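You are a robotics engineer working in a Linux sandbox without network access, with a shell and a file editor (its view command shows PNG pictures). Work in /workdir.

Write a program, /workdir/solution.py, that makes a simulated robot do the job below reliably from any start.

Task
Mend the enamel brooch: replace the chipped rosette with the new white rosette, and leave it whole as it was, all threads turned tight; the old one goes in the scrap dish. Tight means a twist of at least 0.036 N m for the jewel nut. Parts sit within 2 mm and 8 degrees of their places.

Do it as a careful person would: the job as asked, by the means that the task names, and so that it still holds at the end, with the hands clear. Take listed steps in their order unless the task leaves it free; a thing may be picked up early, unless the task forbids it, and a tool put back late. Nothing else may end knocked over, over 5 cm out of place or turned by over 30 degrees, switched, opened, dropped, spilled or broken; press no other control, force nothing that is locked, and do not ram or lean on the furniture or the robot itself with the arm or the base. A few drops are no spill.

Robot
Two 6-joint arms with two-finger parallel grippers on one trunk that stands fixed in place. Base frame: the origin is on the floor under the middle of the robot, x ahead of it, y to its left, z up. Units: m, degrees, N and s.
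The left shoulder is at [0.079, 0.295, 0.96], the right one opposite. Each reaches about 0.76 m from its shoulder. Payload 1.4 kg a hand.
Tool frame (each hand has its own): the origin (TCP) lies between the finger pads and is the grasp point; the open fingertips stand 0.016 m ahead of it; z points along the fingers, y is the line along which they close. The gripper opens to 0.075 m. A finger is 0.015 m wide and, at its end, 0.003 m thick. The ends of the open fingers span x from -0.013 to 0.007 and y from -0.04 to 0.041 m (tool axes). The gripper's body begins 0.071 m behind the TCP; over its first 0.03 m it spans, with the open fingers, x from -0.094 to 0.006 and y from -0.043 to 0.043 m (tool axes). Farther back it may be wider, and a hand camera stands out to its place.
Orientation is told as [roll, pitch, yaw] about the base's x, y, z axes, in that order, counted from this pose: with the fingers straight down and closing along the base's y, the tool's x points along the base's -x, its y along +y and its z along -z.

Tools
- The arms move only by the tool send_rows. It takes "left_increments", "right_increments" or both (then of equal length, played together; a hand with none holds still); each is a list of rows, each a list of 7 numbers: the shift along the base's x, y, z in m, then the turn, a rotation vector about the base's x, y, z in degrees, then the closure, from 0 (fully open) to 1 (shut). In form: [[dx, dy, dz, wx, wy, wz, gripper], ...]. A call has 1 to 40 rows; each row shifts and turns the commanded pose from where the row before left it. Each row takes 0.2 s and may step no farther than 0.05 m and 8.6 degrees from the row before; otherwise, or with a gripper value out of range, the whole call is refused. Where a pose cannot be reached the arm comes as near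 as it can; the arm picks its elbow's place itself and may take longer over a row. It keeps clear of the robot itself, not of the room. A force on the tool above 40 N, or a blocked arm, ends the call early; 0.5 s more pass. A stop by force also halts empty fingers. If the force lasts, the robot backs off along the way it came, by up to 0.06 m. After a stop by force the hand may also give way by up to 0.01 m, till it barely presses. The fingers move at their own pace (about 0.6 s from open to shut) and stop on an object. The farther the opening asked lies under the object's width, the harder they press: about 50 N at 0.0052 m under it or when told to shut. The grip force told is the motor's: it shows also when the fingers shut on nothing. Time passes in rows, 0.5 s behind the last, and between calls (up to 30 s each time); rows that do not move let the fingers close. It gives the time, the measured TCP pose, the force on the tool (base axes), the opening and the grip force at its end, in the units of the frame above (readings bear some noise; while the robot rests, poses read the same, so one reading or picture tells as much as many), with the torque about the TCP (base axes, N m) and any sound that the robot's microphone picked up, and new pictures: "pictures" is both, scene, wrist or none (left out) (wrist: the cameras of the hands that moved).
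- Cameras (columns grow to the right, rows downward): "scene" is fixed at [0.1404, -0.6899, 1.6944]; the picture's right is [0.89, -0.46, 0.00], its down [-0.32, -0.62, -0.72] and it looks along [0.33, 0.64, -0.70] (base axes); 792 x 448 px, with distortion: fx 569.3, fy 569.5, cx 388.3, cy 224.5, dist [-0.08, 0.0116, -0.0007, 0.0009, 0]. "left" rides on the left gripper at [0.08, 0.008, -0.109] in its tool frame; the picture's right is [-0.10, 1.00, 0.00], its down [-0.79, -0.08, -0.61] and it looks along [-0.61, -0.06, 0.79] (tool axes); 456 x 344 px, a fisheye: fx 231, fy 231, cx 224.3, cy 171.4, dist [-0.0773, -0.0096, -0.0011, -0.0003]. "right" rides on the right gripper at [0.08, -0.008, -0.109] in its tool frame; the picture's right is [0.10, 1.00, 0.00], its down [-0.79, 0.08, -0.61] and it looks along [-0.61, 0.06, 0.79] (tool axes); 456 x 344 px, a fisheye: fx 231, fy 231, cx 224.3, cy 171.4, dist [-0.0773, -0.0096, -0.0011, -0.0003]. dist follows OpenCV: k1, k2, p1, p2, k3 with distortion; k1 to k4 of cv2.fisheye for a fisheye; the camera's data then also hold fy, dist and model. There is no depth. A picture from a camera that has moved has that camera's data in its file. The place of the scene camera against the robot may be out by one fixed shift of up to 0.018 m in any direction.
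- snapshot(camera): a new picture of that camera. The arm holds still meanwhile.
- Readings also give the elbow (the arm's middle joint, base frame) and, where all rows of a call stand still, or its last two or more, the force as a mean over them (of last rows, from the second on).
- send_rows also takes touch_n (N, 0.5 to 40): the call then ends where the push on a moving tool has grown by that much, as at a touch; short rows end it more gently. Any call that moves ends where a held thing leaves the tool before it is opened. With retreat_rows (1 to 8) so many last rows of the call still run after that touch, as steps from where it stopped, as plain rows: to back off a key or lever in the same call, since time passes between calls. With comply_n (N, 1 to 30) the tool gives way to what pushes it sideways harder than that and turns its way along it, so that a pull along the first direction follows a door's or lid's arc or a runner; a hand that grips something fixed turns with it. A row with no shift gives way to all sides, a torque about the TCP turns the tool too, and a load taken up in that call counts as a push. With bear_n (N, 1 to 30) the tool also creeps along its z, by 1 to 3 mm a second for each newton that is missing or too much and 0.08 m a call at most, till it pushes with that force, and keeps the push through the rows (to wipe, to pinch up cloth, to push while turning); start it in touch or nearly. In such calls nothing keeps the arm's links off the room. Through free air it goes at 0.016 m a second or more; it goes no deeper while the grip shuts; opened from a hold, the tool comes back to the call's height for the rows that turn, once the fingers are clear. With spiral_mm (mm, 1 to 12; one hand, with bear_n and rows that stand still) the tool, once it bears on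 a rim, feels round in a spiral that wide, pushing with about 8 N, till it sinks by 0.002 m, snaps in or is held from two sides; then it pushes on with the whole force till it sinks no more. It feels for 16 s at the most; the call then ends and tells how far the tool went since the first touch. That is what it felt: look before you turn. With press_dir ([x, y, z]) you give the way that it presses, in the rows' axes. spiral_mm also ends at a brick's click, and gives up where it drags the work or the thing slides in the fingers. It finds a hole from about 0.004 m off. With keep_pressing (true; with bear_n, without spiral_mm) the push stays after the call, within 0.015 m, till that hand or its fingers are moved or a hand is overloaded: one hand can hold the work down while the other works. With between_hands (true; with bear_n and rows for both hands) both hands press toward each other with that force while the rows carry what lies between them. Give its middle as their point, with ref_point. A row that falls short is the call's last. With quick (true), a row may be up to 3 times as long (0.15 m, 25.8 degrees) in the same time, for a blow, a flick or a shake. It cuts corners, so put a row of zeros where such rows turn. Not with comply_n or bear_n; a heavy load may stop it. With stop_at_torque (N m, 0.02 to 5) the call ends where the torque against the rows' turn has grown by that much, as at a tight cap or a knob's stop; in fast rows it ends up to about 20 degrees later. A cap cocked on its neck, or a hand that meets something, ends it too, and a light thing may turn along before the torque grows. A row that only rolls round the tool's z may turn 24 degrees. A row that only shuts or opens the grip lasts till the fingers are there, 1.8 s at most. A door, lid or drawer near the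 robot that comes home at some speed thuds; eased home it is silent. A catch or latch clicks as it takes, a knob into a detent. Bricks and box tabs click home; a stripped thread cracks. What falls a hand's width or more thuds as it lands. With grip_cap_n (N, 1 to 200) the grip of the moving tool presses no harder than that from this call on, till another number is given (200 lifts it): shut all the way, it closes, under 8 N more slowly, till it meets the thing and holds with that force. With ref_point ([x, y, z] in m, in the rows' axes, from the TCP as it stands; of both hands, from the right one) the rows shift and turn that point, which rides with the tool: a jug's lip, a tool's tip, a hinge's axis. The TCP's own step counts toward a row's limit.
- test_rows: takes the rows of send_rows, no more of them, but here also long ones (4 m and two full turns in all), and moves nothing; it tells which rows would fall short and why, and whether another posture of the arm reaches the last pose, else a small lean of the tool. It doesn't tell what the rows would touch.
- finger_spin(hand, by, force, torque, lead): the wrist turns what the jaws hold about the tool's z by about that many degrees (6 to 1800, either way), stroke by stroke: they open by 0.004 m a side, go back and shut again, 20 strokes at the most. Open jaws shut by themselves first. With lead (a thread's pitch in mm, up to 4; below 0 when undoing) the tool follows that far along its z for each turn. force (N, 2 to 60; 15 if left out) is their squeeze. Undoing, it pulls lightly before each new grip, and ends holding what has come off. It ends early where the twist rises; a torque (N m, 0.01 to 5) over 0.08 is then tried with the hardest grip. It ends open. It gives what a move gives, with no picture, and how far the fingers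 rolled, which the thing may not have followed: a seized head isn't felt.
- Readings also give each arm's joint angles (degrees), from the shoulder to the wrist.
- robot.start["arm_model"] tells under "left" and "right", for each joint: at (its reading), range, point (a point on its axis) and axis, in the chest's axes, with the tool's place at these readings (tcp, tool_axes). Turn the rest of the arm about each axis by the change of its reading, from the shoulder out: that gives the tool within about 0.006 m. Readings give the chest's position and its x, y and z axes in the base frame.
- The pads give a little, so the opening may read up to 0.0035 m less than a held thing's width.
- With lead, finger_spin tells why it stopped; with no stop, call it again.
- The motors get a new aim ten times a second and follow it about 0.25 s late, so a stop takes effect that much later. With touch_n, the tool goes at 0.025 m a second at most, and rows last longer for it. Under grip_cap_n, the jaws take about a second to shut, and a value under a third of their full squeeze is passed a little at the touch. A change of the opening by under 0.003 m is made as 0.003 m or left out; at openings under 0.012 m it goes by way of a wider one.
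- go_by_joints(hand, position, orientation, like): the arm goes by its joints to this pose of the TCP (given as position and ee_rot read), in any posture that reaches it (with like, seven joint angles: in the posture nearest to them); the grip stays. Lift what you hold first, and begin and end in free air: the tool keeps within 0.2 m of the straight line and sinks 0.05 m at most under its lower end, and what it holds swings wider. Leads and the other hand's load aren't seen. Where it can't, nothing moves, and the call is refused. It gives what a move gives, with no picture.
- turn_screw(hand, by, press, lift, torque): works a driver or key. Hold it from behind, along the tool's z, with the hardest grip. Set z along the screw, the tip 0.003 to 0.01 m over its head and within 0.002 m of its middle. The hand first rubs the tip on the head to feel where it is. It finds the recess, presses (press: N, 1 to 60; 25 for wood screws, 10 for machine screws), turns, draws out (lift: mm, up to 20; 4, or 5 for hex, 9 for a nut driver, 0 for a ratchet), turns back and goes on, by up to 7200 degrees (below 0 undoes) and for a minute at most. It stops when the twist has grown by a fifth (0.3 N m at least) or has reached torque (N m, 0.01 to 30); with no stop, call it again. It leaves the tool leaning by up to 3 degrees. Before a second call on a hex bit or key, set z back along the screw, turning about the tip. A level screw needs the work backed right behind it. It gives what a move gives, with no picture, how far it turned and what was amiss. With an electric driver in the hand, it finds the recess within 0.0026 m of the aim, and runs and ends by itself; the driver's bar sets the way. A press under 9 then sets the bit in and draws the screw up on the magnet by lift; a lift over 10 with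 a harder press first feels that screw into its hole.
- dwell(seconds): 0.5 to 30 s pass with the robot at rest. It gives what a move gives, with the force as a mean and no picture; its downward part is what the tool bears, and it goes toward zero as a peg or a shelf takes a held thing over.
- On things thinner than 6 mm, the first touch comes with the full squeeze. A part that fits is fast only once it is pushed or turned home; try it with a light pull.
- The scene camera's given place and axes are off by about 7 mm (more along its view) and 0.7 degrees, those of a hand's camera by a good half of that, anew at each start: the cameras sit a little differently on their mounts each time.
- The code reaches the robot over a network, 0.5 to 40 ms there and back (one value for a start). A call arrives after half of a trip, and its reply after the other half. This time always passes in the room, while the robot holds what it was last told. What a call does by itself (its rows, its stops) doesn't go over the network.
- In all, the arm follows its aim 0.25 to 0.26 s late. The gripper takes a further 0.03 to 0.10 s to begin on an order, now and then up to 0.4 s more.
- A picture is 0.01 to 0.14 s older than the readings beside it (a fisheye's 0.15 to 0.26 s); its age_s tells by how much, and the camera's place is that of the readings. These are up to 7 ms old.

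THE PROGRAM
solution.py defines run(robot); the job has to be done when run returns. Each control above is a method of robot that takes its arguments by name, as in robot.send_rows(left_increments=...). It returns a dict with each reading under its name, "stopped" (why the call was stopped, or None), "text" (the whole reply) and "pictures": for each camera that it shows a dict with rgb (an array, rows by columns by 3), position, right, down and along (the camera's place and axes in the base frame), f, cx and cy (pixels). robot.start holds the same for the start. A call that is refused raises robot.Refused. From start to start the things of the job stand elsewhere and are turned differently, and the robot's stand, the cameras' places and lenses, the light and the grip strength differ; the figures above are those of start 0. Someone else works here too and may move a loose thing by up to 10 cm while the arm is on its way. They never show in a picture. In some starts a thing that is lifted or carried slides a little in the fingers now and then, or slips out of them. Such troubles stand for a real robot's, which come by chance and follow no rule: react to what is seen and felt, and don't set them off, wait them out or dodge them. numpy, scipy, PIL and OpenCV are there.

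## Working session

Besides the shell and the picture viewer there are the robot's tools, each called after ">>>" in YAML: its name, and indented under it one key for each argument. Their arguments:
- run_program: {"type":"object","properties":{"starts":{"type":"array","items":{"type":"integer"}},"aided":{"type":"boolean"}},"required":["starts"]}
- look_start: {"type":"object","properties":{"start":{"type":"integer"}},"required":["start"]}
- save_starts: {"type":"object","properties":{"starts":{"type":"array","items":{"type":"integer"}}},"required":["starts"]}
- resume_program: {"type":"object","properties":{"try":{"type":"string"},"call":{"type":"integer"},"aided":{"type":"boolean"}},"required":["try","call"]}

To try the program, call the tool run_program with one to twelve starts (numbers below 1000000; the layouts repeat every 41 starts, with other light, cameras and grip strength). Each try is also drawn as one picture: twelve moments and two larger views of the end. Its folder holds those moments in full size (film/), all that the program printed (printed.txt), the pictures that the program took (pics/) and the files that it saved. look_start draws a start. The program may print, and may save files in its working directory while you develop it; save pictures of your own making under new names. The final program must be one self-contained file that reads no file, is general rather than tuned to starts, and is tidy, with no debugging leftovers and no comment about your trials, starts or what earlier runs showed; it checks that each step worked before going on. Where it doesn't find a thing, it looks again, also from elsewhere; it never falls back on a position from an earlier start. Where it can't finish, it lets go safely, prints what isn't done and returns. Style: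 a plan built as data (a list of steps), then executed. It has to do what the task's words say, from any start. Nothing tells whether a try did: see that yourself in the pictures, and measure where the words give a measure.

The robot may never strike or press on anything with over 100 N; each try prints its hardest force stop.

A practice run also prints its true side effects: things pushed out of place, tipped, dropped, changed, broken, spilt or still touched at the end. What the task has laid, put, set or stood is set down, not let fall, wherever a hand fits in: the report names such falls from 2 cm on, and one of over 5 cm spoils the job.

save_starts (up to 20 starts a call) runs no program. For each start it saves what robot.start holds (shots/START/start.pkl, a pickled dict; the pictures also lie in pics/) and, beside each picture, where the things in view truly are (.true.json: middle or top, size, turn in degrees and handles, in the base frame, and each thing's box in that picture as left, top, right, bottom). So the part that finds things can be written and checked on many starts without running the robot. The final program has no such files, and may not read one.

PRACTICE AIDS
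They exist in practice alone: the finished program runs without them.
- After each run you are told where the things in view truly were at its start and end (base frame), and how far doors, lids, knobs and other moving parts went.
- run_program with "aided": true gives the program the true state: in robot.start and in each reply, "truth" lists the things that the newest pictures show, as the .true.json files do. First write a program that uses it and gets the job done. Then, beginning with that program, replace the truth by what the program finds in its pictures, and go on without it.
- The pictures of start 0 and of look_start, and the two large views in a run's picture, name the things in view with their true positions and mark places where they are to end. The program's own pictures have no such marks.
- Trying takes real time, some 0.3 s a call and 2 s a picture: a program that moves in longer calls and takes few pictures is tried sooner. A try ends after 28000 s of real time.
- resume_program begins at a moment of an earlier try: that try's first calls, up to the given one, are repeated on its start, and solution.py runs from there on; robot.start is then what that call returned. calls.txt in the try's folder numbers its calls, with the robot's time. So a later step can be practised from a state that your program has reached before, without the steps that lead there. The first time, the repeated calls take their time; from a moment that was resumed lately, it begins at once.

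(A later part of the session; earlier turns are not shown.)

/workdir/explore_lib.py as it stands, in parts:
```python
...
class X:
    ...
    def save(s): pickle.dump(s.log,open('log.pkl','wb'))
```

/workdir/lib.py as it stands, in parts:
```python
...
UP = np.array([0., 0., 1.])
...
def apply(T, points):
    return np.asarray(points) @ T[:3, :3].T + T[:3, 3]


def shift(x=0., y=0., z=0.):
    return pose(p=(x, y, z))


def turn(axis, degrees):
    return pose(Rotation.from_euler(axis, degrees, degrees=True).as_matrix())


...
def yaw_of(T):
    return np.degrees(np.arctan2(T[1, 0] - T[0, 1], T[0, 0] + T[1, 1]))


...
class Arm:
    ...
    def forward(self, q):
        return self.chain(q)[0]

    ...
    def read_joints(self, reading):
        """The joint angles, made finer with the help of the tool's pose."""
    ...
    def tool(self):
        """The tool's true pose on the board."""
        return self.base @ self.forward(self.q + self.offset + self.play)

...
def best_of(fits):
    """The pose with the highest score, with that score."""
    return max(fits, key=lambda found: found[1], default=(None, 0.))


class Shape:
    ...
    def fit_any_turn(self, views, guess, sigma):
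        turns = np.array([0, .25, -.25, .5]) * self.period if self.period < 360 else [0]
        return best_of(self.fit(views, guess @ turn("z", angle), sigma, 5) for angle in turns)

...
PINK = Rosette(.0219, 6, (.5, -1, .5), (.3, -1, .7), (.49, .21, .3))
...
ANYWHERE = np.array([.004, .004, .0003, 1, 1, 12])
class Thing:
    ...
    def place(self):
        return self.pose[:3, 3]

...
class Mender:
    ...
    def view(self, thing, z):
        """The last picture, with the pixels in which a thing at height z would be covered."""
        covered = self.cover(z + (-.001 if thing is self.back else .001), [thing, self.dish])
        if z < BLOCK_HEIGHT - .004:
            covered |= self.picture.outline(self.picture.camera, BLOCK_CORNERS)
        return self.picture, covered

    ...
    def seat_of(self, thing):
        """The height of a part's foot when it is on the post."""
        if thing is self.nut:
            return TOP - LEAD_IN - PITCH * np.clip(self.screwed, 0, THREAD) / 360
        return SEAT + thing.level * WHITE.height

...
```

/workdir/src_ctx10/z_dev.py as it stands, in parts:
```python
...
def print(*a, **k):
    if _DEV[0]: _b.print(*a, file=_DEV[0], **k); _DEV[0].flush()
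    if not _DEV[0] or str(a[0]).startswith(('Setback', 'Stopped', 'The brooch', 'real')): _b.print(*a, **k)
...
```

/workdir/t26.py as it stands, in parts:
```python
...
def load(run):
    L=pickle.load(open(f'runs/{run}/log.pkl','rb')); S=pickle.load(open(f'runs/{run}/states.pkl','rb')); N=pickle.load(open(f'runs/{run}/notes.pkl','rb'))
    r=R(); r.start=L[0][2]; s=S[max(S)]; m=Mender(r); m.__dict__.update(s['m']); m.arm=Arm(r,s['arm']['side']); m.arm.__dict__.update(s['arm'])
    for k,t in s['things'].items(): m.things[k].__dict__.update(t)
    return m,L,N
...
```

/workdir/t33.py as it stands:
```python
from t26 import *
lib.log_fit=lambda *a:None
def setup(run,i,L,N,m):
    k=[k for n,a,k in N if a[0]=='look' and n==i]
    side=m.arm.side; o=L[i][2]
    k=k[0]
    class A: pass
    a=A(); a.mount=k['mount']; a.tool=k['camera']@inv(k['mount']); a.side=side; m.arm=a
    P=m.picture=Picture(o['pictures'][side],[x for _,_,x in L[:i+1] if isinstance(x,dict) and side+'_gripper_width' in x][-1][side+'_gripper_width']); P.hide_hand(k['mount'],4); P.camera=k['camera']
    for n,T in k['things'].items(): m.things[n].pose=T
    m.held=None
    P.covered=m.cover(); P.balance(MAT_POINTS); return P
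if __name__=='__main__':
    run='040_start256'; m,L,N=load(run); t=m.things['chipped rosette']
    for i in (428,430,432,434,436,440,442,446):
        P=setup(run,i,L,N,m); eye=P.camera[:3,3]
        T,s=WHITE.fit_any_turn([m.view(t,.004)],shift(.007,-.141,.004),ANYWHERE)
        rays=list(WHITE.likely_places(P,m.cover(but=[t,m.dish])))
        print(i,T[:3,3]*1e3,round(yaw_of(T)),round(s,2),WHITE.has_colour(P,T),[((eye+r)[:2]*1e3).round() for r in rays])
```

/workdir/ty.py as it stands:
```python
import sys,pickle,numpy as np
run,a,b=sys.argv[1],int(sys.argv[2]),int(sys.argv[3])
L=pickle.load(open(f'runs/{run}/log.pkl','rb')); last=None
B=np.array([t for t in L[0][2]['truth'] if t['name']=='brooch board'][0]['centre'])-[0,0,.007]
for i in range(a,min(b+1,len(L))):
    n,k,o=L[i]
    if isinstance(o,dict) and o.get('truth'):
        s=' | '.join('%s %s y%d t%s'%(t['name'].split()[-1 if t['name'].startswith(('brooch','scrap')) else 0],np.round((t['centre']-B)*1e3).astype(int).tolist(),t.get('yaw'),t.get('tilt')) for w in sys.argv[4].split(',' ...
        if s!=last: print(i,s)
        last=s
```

```bash
cd /workdir; python3 ty.py 041_start270 795 930 "jewel,yellow,brooch back" | cut -c1-150 | head -100
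```

```text
795 jewel [-78, -30, 6] y1 t0 | yellow [1, -1, 41] y-83 t0 | back [-11, -1, 32] y-90 t0
798 jewel [-79, -30, 6] y5 t0 | yellow [1, -1, 41] y-83 t0 | back [-11, -1, 32] y-90 t0
800 jewel [-80, -30, 73] y5 t0 | yellow [1, -1, 41] y-83 t0 | back [-11, -1, 32] y-90 t0
801 jewel [0, -2, 71] y48 t0 | yellow [1, -1, 41] y-83 t0 | back [-11, -1, 32] y-90 t0
803 jewel [-1, -1, 65] y49 t0 | yellow [1, -1, 41] y-83 t0 | back [-11, -1, 32] y-90 t0
804 jewel [2, -1, 64] y49 t0 | yellow [1, -1, 41] y-83 t0 | back [-11, -1, 32] y-90 t0
805 jewel [1, -1, 63] y48 t0 | yellow [1, -1, 41] y-83 t0 | back [-11, -1, 32] y-90 t0
806 jewel [0, 0, 55] y48 t1 | yellow [0, 0, 42] y-84 t1 | back [-11, 0, 33] y-90 t1
807 jewel [0, 0, 54] y49 t0 | yellow [0, 0, 41] y-84 t0 | back [-11, 0, 32] y-90 t0
808 jewel [0, 0, 54] y49 t0 | yellow [0, 0, 41] y-84 t0 | back [-11, 0, 32] y-89 t0
817 jewel [2, -1, 68] y49 t0 | yellow [2, -1, 55] y-85 t0 | back [-9, -1, 46] y-90 t0
818 jewel [-32, 0, 107] y13 t15 | yellow [-35, 1, 94] y-120 t15 | back [-46, 8, 88] y-126 t15
820 jewel [-76, -31, 65] y49 t2 | yellow [-77, -31, 52] y-85 t2 | back [-88, -32, 43] y-90 t2
822 jewel [-66, -31, 37] y52 t19 | yellow [-70, -31, 24] y-84 t19 | back [-83, -32, 20] y-89 t19
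824 jewel [-71, -31, 38] y51 t11 | yellow [-73, -31, 25] y-83 t11 | back [-86, -32, 18] y-88 t11
825 jewel [-71, -31, 38] y51 t10 | yellow [-73, -31, 25] y-83 t10 | back [-86, -32, 18] y-88 t10
826 jewel [-72, -31, 38] y51 t10 | yellow [-73, -31, 25] y-83 t10 | back [-86, -32, 18] y-88 t10
827 jewel [-72, -32, 38] y51 t10 | yellow [-74, -31, 25] y-83 t10 | back [-87, -32, 18] y-88 t10
833 jewel [-72, -32, 38] y51 t10 | yellow [-74, -32, 25] y-83 t10 | back [-87, -32, 18] y-88 t10
840 jewel [-73, -32, 38] y51 t8 | yellow [-75, -32, 25] y-83 t8 | back [-88, -32, 18] y-89 t8
842 jewel [-73, -32, 38] y51 t8 | yellow [-75, -32, 25] y-83 t8 | back [-87, -32, 18] y-89 t8
843 jewel [-73, -32, 38] y51 t8 | yellow [-75, -32, 25] y-83 t8 | back [-87, -32, 18] y-88 t8
846 jewel [-73, -32, 38] y51 t8 | yellow [-74, -32, 25] y-83 t8 | back [-87, -32, 18] y-88 t8
847 jewel [-73, -32, 38] y51 t9 | yellow [-74, -32, 25] y-83 t9 | back [-87, -32, 18] y-88 t9
848 jewel [-73, -32, 38] y51 t9 | yellow [-74, -32, 25] y-83 t9 | back [-87, -33, 18] y-88 t9
849 jewel [-72, -32, 38] y51 t9 | yellow [-74, -32, 25] y-83 t9 | back [-87, -33, 18] y-88 t9
853 jewel [-72, -32, 38] y51 t10 | yellow [-74, -32, 25] y-83 t10 | back [-87, -33, 18] y-88 t10
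856 jewel [-72, -32, 38] y51 t9 | yellow [-74, -32, 25] y-83 t9 | back [-87, -33, 18] y-88 t9
857 jewel [-73, -32, 38] y51 t9 | yellow [-74, -32, 25] y-83 t9 | back [-87, -33, 18] y-88 t9
858 jewel [-71, -32, 38] y51 t12 | yellow [-73, -32, 25] y-83 t12 | back [-86, -32, 19] y-88 t12
860 jewel [-72, -32, 38] y51 t10 | yellow [-74, -32, 25] y-83 t10 | back [-87, -33, 18] y-88 t10
861 jewel [-73, -32, 38] y51 t10 | yellow [-74, -32, 25] y-83 t10 | back [-87, -32, 18] y-88 t10
862 jewel [-71, -32, 38] y51 t12 | yellow [-73, -32, 25] y-83 t12 | back [-87, -32, 19] y-88 t12
863 jewel [-72, -32, 38] y51 t11 | yellow [-74, -31, 25] y-82 t11 | back [-87, -32, 19] y-88 t11
864 jewel [-73, -32, 38] y51 t10 | yellow [-75, -32, 25] y-82 t10 | back [-88, -32, 18] y-88 t10
865 jewel [-73, -32, 38] y50 t10 | yellow [-74, -32, 25] y-82 t10 | back [-87, -32, 18] y-88 t10
866 jewel [-72, -32, 38] y50 t10 | yellow [-74, -32, 25] y-82 t10 | back [-87, -32, 18] y-88 t10
867 jewel [-73, -32, 38] y51 t10 | yellow [-74, -32, 25] y-82 t10 | back [-87, -33, 18] y-88 t10
868 jewel [-73, -32, 38] y51 t9 | yellow [-75, -32, 25] y-82 t9 | back [-88, -33, 18] y-88 t9
869 jewel [-72, -32, 38] y51 t10 | yellow [-74, -32, 25] y-82 t10 | back [-87, -33, 18] y-88 t10
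871 jewel [-72, -32, 38] y51 t11 | yellow [-74, -32, 25] y-82 t11 | back [-87, -33, 18] y-88 t11
875 jewel [-73, -32, 38] y51 t10 | yellow [-75, -32, 25] y-82 t10 | back [-88, -33, 18] y-88 t10
876 jewel [-72, -32, 37] y51 t12 | yellow [-74, -32, 25] y-82 t12 | back [-87, -33, 19] y-88 t12
877 jewel [-72, -32, 38] y51 t12 | yellow [-74, -32, 25] y-82 t12 | back [-87, -33, 19] y-88 t12
880 jewel [-72, -32, 38] y51 t11 | yellow [-75, -32, 25] y-82 t11 | back [-88, -33, 19] y-87 t11
881 jewel [-71, -32, 37] y51 t13 | yellow [-74, -32, 25] y-82 t13 | back [-87, -33, 19] y-87 t13
883 jewel [-73, -32, 38] y51 t12 | yellow [-75, -32, 25] y-82 t12 | back [-88, -33, 19] y-87 t12
884 jewel [-72, -32, 37] y51 t12 | yellow [-74, -32, 25] y-82 t13 | back [-88, -33, 19] y-87 t13
886 jewel [-72, -32, 38] y51 t12 | yellow [-74, -32, 25] y-82 t12 | back [-88, -33, 19] y-87 t12
887 jewel [-74, -32, 38] y51 t10 | yellow [-76, -32, 25] y-82 t10 | back [-89, -33, 18] y-87 t10
888 jewel [-72, -32, 37] y51 t13 | yellow [-74, -32, 25] y-82 t13 | back [-88, -33, 19] y-87 t13
889 jewel [-72, -32, 37] y51 t13 | yellow [-74, -32, 25] y-81 t13 | back [-88, -33, 19] y-87 t13
890 jewel [-73, -32, 38] y51 t12 | yellow [-75, -32, 25] y-81 t12 | back [-88, -33, 19] y-87 t12
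891 jewel [-73, -32, 37] y51 t12 | yellow [-75, -32, 25] y-81 t12 | back [-88, -33, 19] y-86 t12
892 jewel [-73, -32, 38] y51 t12 | yellow [-75, -32, 25] y-81 t12 | back [-88, -33, 19] y-86 t12
893 jewel [-73, -32, 37] y51 t13 | yellow [-75, -32, 25] y-81 t13 | back [-88, -33, 19] y-86 t13
894 jewel [-72, -32, 37] y51 t13 | yellow [-75, -32, 25] y-81 t13 | back [-88, -33, 19] y-86 t13
896 jewel [-71, -32, 37] y51 t15 | yellow [-74, -32, 24] y-81 t15 | back [-88, -33, 19] y-86 t15
897 jewel [-71, -32, 37] y52 t15 | yellow [-74, -32, 24] y-81 t15 | back [-88, -33, 19] y-86 t15
898 jewel [-71, -32, 37] y52 t15 | yellow [-74, -32, 25] y-81 t15 | back [-88, -33, 19] y-86 t15
899 jewel [-72, -32, 37] y52 t14 | yellow [-75, -32, 25] y-81 t14 | back [-88, -33, 19] y-86 t14
901 jewel [-73, -32, 37] y52 t13 | yellow [-75, -32, 25] y-80 t13 | back [-89, -33, 19] y-86 t13
902 jewel [-73, -32, 37] y52 t14 | yellow [-75, -32, 25] y-80 t14 | back [-89, -33, 19] y-86 t14
903 jewel [-72, -32, 37] y52 t14 | yellow [-75, -32, 24] y-80 t14 | back [-89, -33, 19] y-85 t14
905 jewel [-72, -32, 37] y51 t14 | yellow [-75, -32, 24] y-80 t14 | back [-88, -33, 19] y-85 t14
906 jewel [-72, -32, 37] y52 t14 | yellow [-75, -32, 25] y-79 t14 | back [-88, -33, 19] y-85 t14
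907 jewel [-73, -32, 37] y52 t14 | yellow [-75, -32, 25] y-79 t14 | back [-89, -34, 19] y-85 t14
908 jewel [-74, -32, 38] y52 t12 | yellow [-76, -32, 25] y-79 t12 | back [-89, -34, 19] y-84 t12
909 jewel [-71, -32, 37] y52 t16 | yellow [-74, -32, 24] y-79 t16 | back [-88, -34, 19] y-84 t16
910 jewel [-71, -32, 37] y53 t16 | yellow [-75, -32, 24] y-79 t16 | back [-88, -34, 19] y-84 t16
911 jewel [-72, -32, 37] y53 t16 | yellow [-75, -32, 24] y-78 t16 | back [-88, -34, 19] y-84 t16
912 jewel [-72, -32, 37] y53 t15 | yellow [-75, -32, 24] y-78 t15 | back [-89, -34, 19] y-83 t15
914 jewel [-72, -32, 37] y52 t16 | yellow [-75, -32, 24] y-77 t16 | back [-89, -34, 19] y-83 t16
916 jewel [-72, -32, 37] y52 t16 | yellow [-75, -32, 24] y-77 t16 | back [-89, -34, 19] y-82 t16
917 jewel [-73, -32, 37] y53 t15 | yellow [-76, -32, 24] y-77 t15 | back [-89, -34, 19] y-82 t15
918 jewel [-73, -31, 37] y53 t15 | yellow [-76, -32, 24] y-76 t15 | back [-89, -34, 19] y-82 t15
919 jewel [-72, -31, 37] y52 t17 | yellow [-75, -32, 24] y-76 t17 | back [-89, -34, 19] y-81 t17
920 jewel [-71, -31, 36] y53 t19 | yellow [-74, -32, 24] y-76 t19 | back [-88, -34, 20] y-81 t19
921 jewel [-71, -31, 37] y53 t19 | yellow [-74, -32, 24] y-75 t19 | back [-88, -34, 20] y-80 t19
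922 jewel [-71, -31, 37] y53 t19 | yellow [-75, -32, 24] y-74 t19 | back [-88, -34, 20] y-80 t19
923 jewel [-71, -31, 37] y53 t19 | yellow [-75, -32, 24] y-74 t19 | back [-89, -34, 20] y-79 t19
924 jewel [-71, -31, 37] y53 t19 | yellow [-75, -32, 24] y-73 t19 | back [-89, -35, 20] y-79 t19
925 jewel [-72, -31, 37] y53 t19 | yellow [-75, -32, 24] y-73 t19 | back [-89, -35, 20] y-78 t19
926 jewel [-72, -31, 37] y53 t18 | yellow [-76, -32, 24] y-73 t18 | back [-89, -35, 20] y-78 t18
927 jewel [-72, -31, 37] y53 t18 | yellow [-76, -32, 24] y-73 t19 | back [-89, -35, 20] y-78 t19
928 jewel [-72, -31, 37] y54 t19 | yellow [-76, -32, 24] y-72 t19 | back [-89, -35, 20] y-77 t19
929 jewel [-72, -31, 37] y53 t19 | yellow [-76, -32, 24] y-72 t19 | back [-89, -35, 20] y-77 t19
930 jewel [-72, -31, 37] y53 t19 | yellow [-76, -32, 24] y-71 t19 | back [-89, -35, 20] y-76 t19
```

```bash
cd /workdir; cat > t35.py <<'EOF'
from t26 import *
run,a,b=sys.argv[1],int(sys.argv[2]),int(sys.argv[3])
m,L,N=load(run); arm=m.arm; np.set_printoptions(precision=2)
print('pulse',arm.pulse,'bias',arm.bias,'fric',arm.friction)
q0=None
for i in range(a,b):
    n,k,o=L[i]
    if n!='send_rows' or isinstance(o,str): continue
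    q=arm.read_joints(o); rows=np.array(k[arm.side+'_increments'])
    if q0 is not None: print(i,len(rows),'dq',q-q0,'dp',(arm.forward(q)-arm.forward(q0))[:3,3]*1e3,'row0',rows[0,:3]*1e3,'sum',rows[:,:3].sum(0)*1e3,'F',np.array(o[arm.side+'_ft_force']))
    q0=q
print('q',q0)
EOF
python3 t35.py 041_start270 656 704; grep -h -A1 " pull " runs/04[01]_start*/dev.txt | grep -v "^--" | paste - - | sed 's/ \+/ /g' | awk '{print $3,$4,$5,$6, "pinkz", $0}' | sed 's/pinkz.*pink \[\([^]]*\)\].*/\1/' | sort -k2,2n | awk '{printf "%s | ", $0; if (NR%4==0) print ""}'
```

```text
pulse [0.81 2.52 1.3  1.57 1.33 0.94] bias [-0.   -0.4   0.11 -0.4   0.12 -0.01] fric [0.43 1.64 0.79 0.96 0.89 0.72]
657 2 dq [ 0.02  0.14 -0.1   0.09  0.17  0.4 ] dp [-0.23  0.03 -0.79] row0 [ -6.7   5.5 -28.8] sum [-0.3  0.  -0.8] F [ 0.8 -1.  -0.9]
658 2 dq [ 0.02  0.03  0.05 -0.02 -0.05 -0.28] dp [-0.21 -0.02 -0.53] row0 [ -6.8   3.2 -27.1] sum [0.2 0.  0.7] F [-2.4  0.9 -1.3]
660 2 dq [-0.04  0.24 -0.03 -0.35 -0.04  0.37] dp [ 0.95 -0.4  -1.78] row0 [ -1.9  -0.8 -31.1] sum [ 0.5 -0.7 -2.9] F [ 3.  -0.6  0. ]
661 2 dq [ 0.08  0.12 -0.01 -0.12  0.04 -0.01] dp [ 0.08 -0.68 -0.89] row0 [ -2.4   0.9 -30.1] sum [ 0.1  0.1 -1.8] F [-5.7  1.6 -0.3]
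662 2 dq [-0.02  0.09 -0.17  0.12  0.   -0.01] dp [ 0.14  0.18 -0.  ] row0 [ -8.3   2.2 -29.6] sum [-0.4 -0.5 -0.8] F [ 2.3  0.1 -0.2]
663 2 dq [-0.   -0.02  0.21 -0.08  0.01  0.34] dp [-0.67  0.   -0.81] row0 [ -8.2   1.8 -29. ] sum [ 0.  -0.1 -0.2] F [-2.7  0.3 -0.2]
665 2 dq [-0.01 -0.3  -0.15  0.38  0.1  -0.3 ] dp [0.03 0.62 3.19] row0 [ 1.7  5.1 33.9] sum [-0.4  0.7  5.7] F [ 0.1  0.4 -0.1]
666 2 dq [-0.01 -0.14  0.07  0.02  0.01  0.04] dp [-0.06  0.07  0.92] row0 [ 6.7 -2.1 29.4] sum [ 0.8 -0.1  0.7] F [-1.8  0.5 -0.6]
668 2 dq [-0.05  0.55 -0.01  0.   -0.03  0.12] dp [-1.06  0.71 -4.81] row0 [ -8.7   1.9 -30.2] sum [-0.8  0.1 -1.8] F [-0.9  1.1 -0.8]
669 2 dq [-0.01 -0.36 -0.39 -0.03  0.02 -0.05] dp [ 2.7  -0.69  5.12] row0 [ 6.4 -1.7 30. ] sum [0.5 0.3 1.3] F [-3.9  1.8 -1.1]
670 2 dq [-0.03  0.04 -0.2   0.24  0.04  0.18] dp [-0.08  0.28  0.47] row0 [-5.7  1.1  0.2] sum [0.2 0.  1. ] F [-3.3  0.6 -0.5]
671 2 dq [-0.1  -0.02 -0.01  0.08 -0.54 -0.59] dp [-0.28 -0.08  0.21] row0 [-6.8 -1.5 -0.2] sum [-0.1 -0.3  0.5] F [-4.5  1.6 -0.8]
673 2 dq [-0.02  0.02 -0.07  0.64  0.32 -0.02] dp [-1.91  1.86 -0.21] row0 [-4.8  7.9 -0.8] sum [-0.1  2.   0.1] F [ 0.6 -0.7 -0.9]
674 2 dq [ 0.09  0.64  0.02 -0.47 -0.02 -0.2 ] dp [ 0.18 -0.86 -5.5 ] row0 [ -0.6   1.  -29.7] sum [ 0.7 -0.2 -2.2] F [-0.9  0.2 -1. ]
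675 2 dq [-0.06 -0.3  -1.17  0.32  0.   -0.02] dp [ 4.74 -1.01  8.3 ] row0 [ 5.8 -2.9 29.6] sum [ 0.  -0.9  1.4] F [-4.1  0.6 -1.1]
676 2 dq [ 0.   -0.09 -0.9   1.69  0.03  0.05] dp [-2.7   0.92  4.31] row0 [-6.5  2.8  2.8] sum [-0.1  0.6  3.6] F [-6.1  0.6 -1.7]
678 2 dq [-0.01  0.7  -0.3   0.01 -0.01  0.14] dp [-0.2  -0.02 -4.7 ] row0 [ -7.5   1.4 -28.4] sum [ 0.1 -0.2  0. ] F [-4.5  1.  -0.3]
679 2 dq [ 0.04  1.11 -0.61  0.09  0.01  0.02] dp [-0.2  -0.28 -6.9 ] row0 [ -7.2   2.5 -31.6] sum [ 0.1  0.1 -3.8] F [-1.8  1.  -1.1]
680 2 dq [-0.04 -0.28  0.    0.28  0.   -0.02] dp [-0.41  0.58  2.31] row0 [ 2.   3.4 26.3] sum [ 0.3 -0.2  0.4] F [-3.2  0.9 -0.2]
681 2 dq [ 0.01 -0.01  0.01 -0.02 -0.    0.  ] dp [ 0.04 -0.11  0.11] row0 [ 5.7 -1.7 26.2] sum [ 0.2  0.1 -0.2] F [-1.6  1.  -1.7]
682 2 dq [ 0.02  0.02 -0.07  0.03 -0.02  0.2 ] dp [ 0.01 -0.4   0.2 ] row0 [-0.5 -0.9 -0.4] sum [-0.2 -0.1 -0.5] F [ 1.2 -0.2 -0.2]
683 2 dq [ 0.03 -0.    0.    0.    0.02 -0.28] dp [-0.01 -0.01 -0.  ] row0 [0.5 0.7 0.2] sum [ 0.2 -0.1  0.2] F [-0.6  0.1 -0.1]
684 2 dq [-0.    0.   -0.01 -0.01  0.15 -0.  ] dp [0.19 0.4  0.  ] row0 [ 1.3  4.  -0. ] sum [0.  0.1 0. ] F [ 1.6 -0.3 -0.4]
686 2 dq [ 0.06 -0.01 -0.   -0.    0.05  0.72] dp [-0.29 -0.88  0.1 ] row0 [-0.5 -1.4  0.1] sum [-0.2 -0.5  0.1] F [ 1.   0.6 -0.4]
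687 2 dq [-0.03 -0.01 -0.01  0.13 -0.09 -0.02] dp [-0.45  0.2   0.08] row0 [-5.4  1.5 -0.6] sum [-0.4 -0.2  0. ] F [ 0.3 -0.3  0. ]
688 2 dq [ 0.23  0.    0.03  0.01  0.39 -0.04] dp [-0.46 -0.82 -0.19] row0 [-1.8 -4.8  0.1] sum [-0.5 -1.2  0.1] F [ 0.9 -0.2  0. ]
689 2 dq [-0.06 -0.02  0.05 -0.04 -0.3  -0.27] dp [-0.03 -0.07 -0.01] row0 [-1.3 -3.5 -0.1] sum [-0.2 -0.3 -0.2] F [ 0.4 -0.8  0.2]
691 2 dq [-0.06 -0.01 -0.07  0.05  0.01 -0.33] dp [0.4  0.77 0.38] row0 [ 0.6  1.7 -0. ] sum [0.2 0.9 0. ] F [-2.1  0.7 -0.6]
692 2 dq [ 0.02 -0.03  0.05 -0.04 -0.02  0.26] dp [-0.13 -0.37  0.09] row0 [ 0.  -0.4  0.4] sum [0.3 0.4 0.4] F [-0.9  1.1 -1.1]
693 2 dq [ 0.01  0.04 -0.16 -0.    0.19  0.01] dp [0.75 0.19 0.43] row0 [1.5 4.2 0.1] sum [0.1 0.3 0.1] F [ 1.4 -0.6 -0.1]
694 2 dq [ 0.06  0.37 -0.05 -0.03 -0.02 -0.12] dp [-0.62 -0.28 -3.01] row0 [ -6.6   3.1 -28.4] sum [ 0.2 -0.1 -1.6] F [-3.3  1.  -1. ]
696 2 dq [-0.   -0.35 -0.06  0.02  0.01  0.49] dp [ 0.82 -0.61  3.41] row0 [ 5.4 -3.8 28.3] sum [ 0.2 -1.1  1.3] F [ 0.  -0.5 -0.8]
697 2 dq [-0.02  0.02 -0.02  0.07 -0.   -0.06] dp [-0.14  0.32 -0.09] row0 [-5.4  1.9  0.4] sum [-0.3  0.2  1. ] F [ 2.6 -0.6  1. ]
698 2 dq [ 0.01 -0.01  0.03  0.13 -0.39 -0.29] dp [-0.96 -0.71 -0.1 ] row0 [-6.3 -1.7 -0.6] sum [-0.2 -0.3 -0.1] F [ 2.7 -1.1  0.5]
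699 2 dq [-0.05 -0.08  0.16 -0.09  0.01 -0.32] dp [ 0.09  0.78 -0.03] row0 [ 0.2  0.9 -0.1] sum [-0.1  0.1 -0.1] F [-2.9  1.8 -0.6]
701 2 dq [ 0.11  0.35 -0.16  0.01  0.41  0.05] dp [-0.08  0.18 -2.38] row0 [ -5.7   7.7 -28.2] sum [-0.2  1.4 -2. ] F [-4.8  1.4 -0.4]
702 2 dq [ 0.06 -0.08 -0.78  0.23 -0.01  0.04] dp [ 2.4 -1.5  4.4] row0 [ 6.  -2.9 27.9] sum [ 0.5 -1.   1.6] F [-0.9  0.5 -1.1]
703 2 dq [-0.05  0.08 -1.13  1.06  0.29 -0.02] dp [0.8  1.11 4.3 ] row0 [-4.7  5.4  1.6] sum [-0.4 -0.2  2.2] F [-1.4  0.2 -0.2]
q [18.89 60.08 46.23 56.62 88.31 -3.22]
2.69 0.01 2.44 0.94  0 -1 35 | 3.65 0.09 3.31 0.89  0 0 35 | 5.8 0.11 4.14 0.89  0 0 35 | 3.29 0.12 2.32 0.95  0 -1 35 | 
6.28 0.12 4.89 0.91  0 0 35 | 5.09 0.13 4.58 0.94  0 -1 35 | 4.7 0.15 3.78 0.95  0 -1 35 | 1.92 0.2 0.72 0.83  0 -2 37 | 
4.94 0.21 3.36 0.92  0 -1 35 | 3.87 0.22 3.61 0.97  0 0 35 | 4.04 0.23 2.67 0.91  0 -1 35 | 5.29 0.23 3.69 0.92  0 -1 35 | 
8.38 0.24 7.23 0.97  0 -1 35 | 1.69 0.26 0.39 0.88  0 -2 37 | 2.35 0.26 2.47 0.89  0 -1 35 | 2.89 0.26 1.51 1.0  0 -1 35 | 
4.65 0.27 4.12 0.92  0 -1 35 | 5.44 0.27 4.38 0.97  0 -1 35 | 4.44 0.28 3.73 0.95  0 0 35 | 4.52 0.29 3.52 0.91  0 -1 35 | 
4.16 0.31 3.02 0.95  0 -1 35 | 4.71 0.31 3.0 0.95  0 -1 35 | -0.05 0.32 1.07 0.83 -1 0 36 | 1.85 0.32 1.84 1.0  0 0 35 | 
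5.82 0.32 4.49 0.94  0 -1 35 | 3.56 0.36 2.21 0.92  0 -1 35 | 6.24 0.36 4.35 0.91  0 -1 35 | 1.6 0.37 0.35 0.82  0 -2 36 | 
4.92 0.37 2.91 0.89  0 -1 35 | 2.44 0.38 2.43 0.89  0 -1 35 | 5.42 0.38 4.45 0.85  0 -1 35 | 5.62 0.39 5.23 0.95 -1 0 35 | 
1.64 0.4 0.35 0.94  0 -1 37 | 2.78 0.41 1.46 0.94  0 -1 35 | 3.54 0.41 2.3 0.92  0 -1 35 | 3.62 0.41 3.29 0.94  0 -1 35 | 
6.94 0.41 4.87 0.86  0 -1 35 | 4.68 0.42 3.14 0.95  0 1 35 | 2.29 0.45 2.18 0.95 -1 0 35 | 4.59 0.45 3.56 0.92  0 0 35 | 
5.13 0.45 3.78 0.89  0 -1 35 | 5.69 0.45 4.87 0.92  0 -1 35 | 3.84 0.47 2.48 0.88  0 0 35 | 2.23 0.48 0.23 0.97  1 1 37 | 
3.44 0.48 2.72 0.86  0 -1 35 | 4.89 0.48 3.73 0.91  0 -1 35 | 5.13 0.48 4.0 1.0  0 1 35 | 6.11 0.49 3.94 0.94  0 0 35 | 
3.82 0.5 3.9 0.92  0 -1 35 | 4.25 0.5 3.33 0.94  0 -1 35 | 2.24 0.51 0.75 0.92  0 0 37 | 7.07 0.51 5.72 0.92  0 -1 35 | 
6.06 0.52 4.3 0.92  0 -1 35 | 3.65 0.53 3.58 0.84  0 -1 35 | 4.14 0.53 3.22 0.84  0 -1 35 | 5.78 0.54 3.72 0.91  0 0 35 | 
2.73 0.55 2.74 0.89  0 -1 35 | 3.52 0.55 2.7 0.92  0 -1 35 | 6.83 0.55 5.37 0.92  0 -1 35 | 3.74 0.56 3.28 0.86  0 -1 35 | 
6.55 0.56 5.33 0.95  0 -1 35 | 5.32 0.57 4.73 0.89  0 -1 35 | 1.35 0.58 0.52 0.94  0 -1 37 | 5.72 0.61 4.91 0.89  0 0 35 | 
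3.18 0.62 2.27 0.92  0 -1 35 | 5.15 0.68 4.36 0.91  0 -1 35 | 6.01 0.68 4.82 0.92  0 -1 35 | 5.49 0.77 4.4 0.95  0 0 35 | 
4.59 0.78 2.9 0.92  0 0 35 | 5.03 0.93 3.59 0.85  1 1 35 | 5.46 0.97 4.47 0.92  0 0 35 | 2.72 1.11 0.65 1.0  0 -1 38 | 
1.83 1.13 1.09 0.92 -1 -1 37 | 3.43 1.13 2.18 0.91  1 1 35 | 1.03 1.14 0.25 0.97 -1 0 37 | 2.64 1.26 0.58 0.97  0 0 37 | 
-0.46 1.3 0.52 1.0 -1 0 35 | 2.5 1.3 0.38 0.95  0 0 37 | 2.61 1.35 0.27 0.95  1 0 37 | 2.35 1.39 0.37 1.0 -1 0 38 | 
2.48 1.41 0.78 1.0  1 -1 38 | 3.64 1.47 0.56 0.95  1 1 38 | 3.14 1.53 0.36 1.0  0 -2 38 | 3.29 1.56 0.65 1.0  0 -1 38 | 
3.08 1.66 0.38 0.92  0 0 38 | 2.91 1.68 0.16 1.0  0 0 38 | 3.53 1.74 0.65 0.95  1 0 38 | 3.77 1.74 0.38 0.92  0 -2 39 | 
2.23 1.78 0.54 0.97  1 0 37 | 3.52 1.84 0.36 0.94  0 -2 39 | 2.61 1.92 1.12 0.91 -1 -1 38 | 2.87 1.93 0.38 1.0 -1 0 39 | 
4.09 1.94 0.52 0.94  1 -2 39 | 2.95 2.06 0.59 1.0  0 -1 38 | 3.25 2.13 0.32 0.97  0 0 38 | 1.9 2.17 2.3 1.0  0 0 38 | 
2.19 2.22 2.37 1.0  0 -1 38 | 3.85 2.27 0.24 1.0  1 0 39 | 3.59 2.29 0.23 1.0  0 0 39 | 3.66 2.29 0.31 0.97  1 0 38 | 
3.62 2.37 0.24 0.97  1 0 38 | 2.95 2.43 0.45 0.94  1 0 38 | 4.19 2.51 0.23 0.94  0 -1 39 | 3.76 2.52 0.35 0.94  0 0 37 | 
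4.47 2.55 0.42 0.97  0 -1 39 | 3.21 2.56 0.17 0.97 -1 -1 39 | 3.47 2.72 0.9 0.97  0 0 39 | 3.7 2.78 0.35 1.0  0 0 39 | 
3.96 2.86 0.37 1.0  0 0 39 | 4.78 2.96 0.65 0.97 -1 0 40 | 4.55 3.01 0.25 0.94  0 0 40 | 4.74 3.02 0.68 0.97  0 -2 40 | 
4.19 3.04 0.15 1.0  0 0 39 | 3.18 3.05 2.38 1.0  0 -1 39 | 5.53 3.09 0.2 1.0  0 0 40 | 4.29 3.17 0.12 1.0  0 -1 39 | 
4.11 3.28 0.62 0.94  1 0 39 | 5.81 3.36 0.43 0.97  0 -1 41 | 4.23 3.47 0.52 1.0  0 -1 39 | 6.26 3.47 0.4 0.96  1 0 41 | 
4.65 3.48 1.07 1.0  0 0 40 | 5.35 3.56 0.55 1.0  1 0 40 | 5.82 3.57 0.28 0.82  0 -1 41 | 6.05 3.72 0.64 0.94 -1 -1 42 | 
4.74 3.76 0.9 1.0  1 -1 44 | 5.1 3.84 1.21 0.9 -1 -1 41 | 5.79 3.89 0.27 0.88  0 -2 41 | 4.51 3.92 0.21 1.0  0 0 39 | 
5.53 4.0 0.51 1.0  0 -1 40 | 5.37 4.42 1.04 0.86 -1 -1 41 | 5.11 4.7 2.42 0.94  0 -1 41 | 5.4 4.9 2.63 0.93  0 -1 41 | 
6.53 4.97 0.33 0.85  0 -1 42 | 7.24 4.98 0.7 0.84  1 0 42 | 5.6 5.19 2.53 0.93  0 0 42 | 6.97 5.74 0.82 0.94  1 -1 42 | 
7.11 5.97 1.18 0.89 -1 -1 41 | 8.19 6.8 0.15 0.78  1 0 43 | 
```

```bash
cd /workdir; cat > t36.py <<'EOF'
from t33 import *
import glob,re
def brooch_lift(self):
    rosette = self.things["pink rosette"]
    seat, spin = self.seat_of(rosette), turn("z", yaw_of(rosette.pose))
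    views, eye = [self.view(rosette, seat)], self.picture.camera[:3, 3]
    T, share = best_of(PINK.fit_any_turn(views, shift(z=seat + lift) @ spin, ANYWHERE) for lift in (0, .004, .008))
    sight = apply(T, PINK.face * UP) - eye
    f=lambda c:(eye[2] - sight[2] * ((eye[:2]-c) @ sight[:2]) / (sight[:2] @ sight[:2]) - PINK.face - seat)*1e3
    return f(0),f(self.nut.place[:2]),share
rows=[]
for d in sorted(glob.glob('runs/041_start*')+glob.glob('runs/039_start1[45]*')):
    run=d[5:]; m,L,N=load(run); looks=[n for n,a,k in N if a[0]=='look']
    b=np.array([t for t in L[0][2]['truth'] if t['name']=='brooch board'][0]['centre'])-[0,0,.007]
    pulls=[int(l.split()[0]) for l in open(d+'/dev.txt') if re.match(r'\d+ pull',l)]
    for i in pulls:
        j=[n for n in looks if n<i][-1]; out=[]
        for n in (j,i):
            P=setup(run,n,L,N,m)
            tr=[o for _,_,o in L[:n+1] if isinstance(o,dict) and o.get('truth')][-1]['truth']
            z=[t['centre'][2]-b[2] for t in tr if t['name'].startswith('pink')]
            out+=[z[0]*1e3-35.4 if z else np.nan,*brooch_lift(m),m.arm.tool[2,3]*1e3]
        if j not in pulls: rows.append([int(run[-3:]),j,*out[:4],0])
        rows.append([int(run[-3:]),i,*out[5:9],1])
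R=np.array(rows); np.save('my/lift.npy',R)
for r in R[np.argsort(R[:,2],kind='stable')]: print('%d %4d true %4.1f o %4.1f n %4.1f s %.2f %d |'%tuple(r),end='\n' if (c:=globals().get('c',0)+1)%3==0 else ' ')
EOF
python3 t36.py
```

```text
141  139 true -0.4 o  0.8 n  1.0 s 1.00 0 | 141  145 true -0.4 o -0.3 n  0.5 s 1.00 1 | 141  148 true -0.4 o -0.3 n  1.3 s 0.97 1 |
141  548 true -0.4 o  0.8 n -0.1 s 1.00 0 | 143  164 true -0.4 o  1.4 n  1.4 s 0.89 0 | 143  167 true -0.4 o -0.1 n  0.4 s 0.95 1 |
143  171 true -0.4 o -0.2 n -0.2 s 0.89 1 | 145  131 true -0.4 o  1.3 n  1.6 s 0.88 0 | 145  134 true -0.4 o -0.1 n  0.4 s 1.00 1 |
145  136 true -0.4 o -0.1 n  0.7 s 0.94 1 | 147  207 true -0.4 o  0.3 n -0.3 s 0.85 0 | 147  211 true -0.4 o -0.3 n -0.6 s 0.92 1 |
147  215 true -0.4 o -0.4 n  0.7 s 0.97 1 | 149  148 true -0.4 o  1.3 n -0.0 s 0.94 0 | 149  153 true -0.4 o -0.8 n  0.2 s 0.94 1 |
149  156 true -0.4 o -0.8 n  1.9 s 0.97 1 | 150  136 true -0.4 o -0.3 n -0.2 s 0.91 1 | 150  139 true -0.4 o -0.6 n  1.8 s 0.97 1 |
154  172 true -0.4 o  0.3 n -0.4 s 0.92 0 | 154  179 true -0.4 o  0.0 n  0.3 s 0.95 1 | 154  182 true -0.4 o  0.1 n  5.0 s 0.92 1 |
154  618 true -0.4 o  0.2 n  0.5 s 0.95 0 | 154  627 true -0.4 o  0.5 n  0.8 s 0.94 0 | 188  218 true -0.4 o -0.1 n -0.6 s 0.97 1 |
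188  222 true -0.4 o -0.1 n  0.6 s 0.97 1 | 188  832 true -0.4 o -0.1 n  0.4 s 0.79 0 | 188  838 true -0.4 o -0.1 n -0.2 s 0.82 0 |
188  850 true -0.4 o  0.4 n  0.2 s 0.85 0 | 218  206 true -0.4 o  0.6 n -0.1 s 0.95 0 | 218  208 true -0.4 o  0.5 n  0.4 s 0.88 1 |
218  210 true -0.4 o  0.6 n  1.6 s 0.94 1 | 229  219 true -0.4 o -0.1 n -0.1 s 0.91 1 | 229  223 true -0.4 o -0.3 n  0.7 s 0.97 1 |
229  661 true -0.4 o  0.1 n  0.7 s 0.76 0 | 229  671 true -0.4 o  0.2 n  0.4 s 0.79 0 | 256  242 true -0.4 o  0.1 n -0.3 s 0.95 0 |
256  255 true -0.4 o -0.2 n -0.2 s 0.83 0 | 256  293 true -0.4 o  0.1 n  0.7 s 0.89 0 | 256  298 true -0.4 o -0.1 n -0.2 s 0.97 1 |
256  302 true -0.4 o -0.1 n  0.4 s 0.92 1 | 259  176 true -0.4 o -0.4 n -0.6 s 0.86 0 | 259  179 true -0.4 o -0.3 n  0.1 s 0.86 1 |
259  183 true -0.4 o -0.3 n  0.5 s 0.83 1 | 270  234 true -0.4 o -0.3 n -0.8 s 0.97 1 | 270  236 true -0.4 o -0.4 n  3.3 s 0.94 1 |
270  811 true -0.4 o  0.3 n -0.3 s 0.94 0 | 270  815 true -0.4 o  0.4 n -0.1 s 0.97 1 | 270  816 true -0.4 o  0.3 n -0.3 s 0.94 1 |
277  167 true -0.4 o -0.5 n  0.4 s 0.89 0 | 277  169 true -0.4 o -0.5 n  0.2 s 0.92 1 | 277  174 true -0.4 o -0.5 n  0.9 s 0.89 1 |
277  618 true -0.4 o  0.8 n  0.3 s 0.94 0 | 277  620 true -0.4 o  0.9 n  0.2 s 0.91 1 | 277  625 true -0.4 o  0.8 n  0.4 s 0.88 1 |
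277  713 true -0.4 o  0.2 n -0.3 s 0.81 0 | 284  231 true -0.4 o  0.1 n -0.1 s 0.92 0 | 284  235 true -0.4 o -0.2 n -1.6 s 0.89 1 |
284  240 true -0.4 o -0.3 n  0.3 s 0.92 1 | 284  707 true -0.4 o -0.1 n -0.9 s 0.92 0 | 285  211 true -0.4 o -0.4 n -0.5 s 0.91 1 |
285  213 true -0.4 o -0.4 n -0.0 s 0.86 1 | 285  660 true -0.4 o -0.1 n -1.1 s 0.89 0 | 287  173 true -0.4 o  0.1 n -0.7 s 0.92 0 |
287  193 true -0.4 o -0.0 n  0.8 s 0.86 0 | 287  198 true -0.4 o -0.5 n -1.2 s 0.95 1 | 287  202 true -0.4 o -0.3 n  1.4 s 0.95 1 |
297  193 true -0.4 o -0.2 n -1.6 s 0.86 1 | 297  196 true -0.4 o -0.2 n -0.7 s 0.92 1 | 297  712 true -0.4 o -0.1 n  0.3 s 0.84 0 |
297  721 true -0.4 o  0.0 n  0.7 s 0.84 0 | 300  196 true -0.4 o  0.4 n -0.2 s 0.86 0 | 300  198 true -0.4 o  0.2 n -0.1 s 0.97 1 |
300  201 true -0.4 o  0.1 n  1.0 s 0.91 1 | 300  615 true -0.4 o -0.3 n -0.9 s 0.89 0 | 143  577 true  0.6 o  1.5 n  0.1 s 0.88 0 |
145  560 true  0.6 o  2.8 n  2.1 s 0.92 0 | 149  610 true  0.6 o  0.2 n -1.9 s 0.97 0 | 150  132 true  0.6 o  0.7 n -0.0 s 0.97 0 |
150  522 true  0.6 o  1.2 n -0.3 s 0.97 0 | 154  607 true  0.6 o  0.9 n  0.7 s 0.94 0 | 188  213 true  0.6 o  0.0 n  0.0 s 0.91 0 |
218  178 true  0.6 o -0.4 n  0.2 s 0.89 0 | 218  674 true  0.6 o  0.2 n -0.3 s 0.92 0 | 229  215 true  0.6 o  0.1 n  0.0 s 0.85 0 |
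229  651 true  0.6 o -0.1 n -0.1 s 0.79 0 | 256  247 true  0.6 o -0.1 n -0.0 s 0.83 1 | 256  268 true  0.6 o -0.0 n  0.1 s 0.83 0 |
256  778 true  0.6 o  0.4 n  0.1 s 0.92 0 | 256  788 true  0.6 o  0.6 n -0.3 s 0.91 0 | 259  158 true  0.6 o -0.5 n  0.1 s 0.94 0 |
259  631 true  0.6 o  0.3 n -0.6 s 0.86 0 | 270  229 true  0.6 o -0.1 n -0.3 s 0.91 0 | 277  706 true  0.6 o  0.5 n -0.1 s 0.78 0 |
284  207 true  0.6 o -0.0 n  0.3 s 0.92 0 | 285  179 true  0.6 o -0.5 n -0.1 s 0.81 0 | 285  206 true  0.6 o -0.2 n -0.5 s 0.89 0 |
287  718 true  0.6 o -0.4 n -0.1 s 0.81 0 | 287  728 true  0.6 o -0.1 n  1.0 s 0.97 0 | 287  739 true  0.6 o -0.2 n  0.0 s 0.95 0 |
297  190 true  0.6 o  0.2 n  1.2 s 0.94 0 | 297  702 true  0.6 o -0.1 n -0.3 s 0.86 0 | 300  172 true  0.6 o -0.6 n -0.5 s 0.92 0 |
154  624 true  1.6 o  1.7 n  1.7 s 0.97 1 | 218  183 true  1.6 o  0.2 n  0.4 s 0.88 1 | 256  260 true  1.6 o  1.3 n  1.3 s 0.94 1 |
277  711 true  1.6 o  2.4 n  2.2 s 0.97 1 | 277  721 true  1.6 o  0.6 n -0.2 s 0.78 0 | 285  184 true  1.6 o -0.3 n  0.3 s 0.83 1 |
285  665 true  1.6 o  1.6 n  2.1 s 0.95 1 | 287  178 true  1.6 o  1.2 n  0.6 s 0.97 1 | 297  707 true  1.6 o  3.0 n  3.6 s 0.94 1 |
300  177 true  1.6 o  0.5 n  1.0 s 0.94 1 | 300  620 true  1.6 o  0.6 n  1.9 s 0.89 1 | 154  613 true  2.6 o  2.3 n  1.5 s 1.00 1 |
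188  854 true  2.6 o  2.7 n  2.4 s 1.00 1 | 229  656 true  2.6 o  2.1 n  2.8 s 0.97 1 | 256  273 true  2.6 o  2.3 n  2.3 s 0.91 1 |
259  161 true  2.6 o  2.0 n  2.8 s 1.00 1 | 277  716 true  2.6 o  3.3 n  3.1 s 0.94 1 | 284  712 true  2.6 o  2.5 n  3.1 s 1.00 1 |
287  723 true  2.6 o  1.8 n  2.5 s 0.95 1 | 287  744 true  2.6 o  2.2 n  2.3 s 0.95 1 | 297  716 true  2.6 o  2.0 n  2.8 s 1.00 1 |
141  554 true  3.6 o  3.0 n  3.5 s 1.00 1 | 143  584 true  3.6 o  3.1 n  3.0 s 1.00 1 | 147  633 true  3.6 o  4.6 n  4.4 s 1.00 1 |
150  529 true  3.6 o  2.6 n  2.3 s 1.00 1 | 188  835 true  3.6 o  3.5 n  3.7 s 1.00 1 | 218  677 true  3.6 o  4.3 n  4.5 s 1.00 1 |
229  666 true  3.6 o  4.0 n  4.3 s 1.00 1 | 229  674 true  3.6 o  3.8 n  3.9 s 1.00 1 | 256  783 true  3.6 o  3.3 n  3.1 s 0.97 1 |
259  633 true  3.6 o  3.6 n  3.3 s 1.00 1 | 277  725 true  3.6 o  4.4 n  3.9 s 0.94 1 | 284  211 true  3.6 o  3.2 n  4.0 s 0.94 1 |
297  723 true  3.6 o  2.7 n  3.2 s 1.00 1 | 300  183 true  3.6 o  2.1 n  2.8 s 0.94 1 | 147  624 true  4.6 o  4.8 n  4.7 s 1.00 0 |
256  792 true  4.6 o  4.3 n  3.5 s 1.00 1 | 300  623 true  4.6 o  3.9 n  5.2 s 1.00 1 | 218  189 true  5.6 o  4.8 n  6.0 s 0.93 1 |
256  251 true  5.6 o  7.3 n  7.2 s 0.96 1 | 256  265 true  5.6 o  5.0 n  5.3 s 0.91 1 | 256  276 true  5.6 o  5.3 n  5.5 s 0.94 1 |
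256  760 true  5.6 o  6.1 n  5.4 s 0.93 0 | 145  567 true  6.6 o  5.9 n  5.8 s 1.00 1 | 149  617 true  6.6 o  6.3 n  5.4 s 1.00 1 |
154  633 true  6.6 o  6.4 n  6.2 s 1.00 1 | 285  189 true  6.6 o  6.1 n  7.8 s 0.92 1 | 287  733 true  6.6 o  6.3 n  6.3 s 0.96 1 |
188  843 true  7.6 o  8.3 n  8.5 s 0.96 1 | 256  765 true  8.6 o  4.6 n  4.4 s 1.00 1 | 
```

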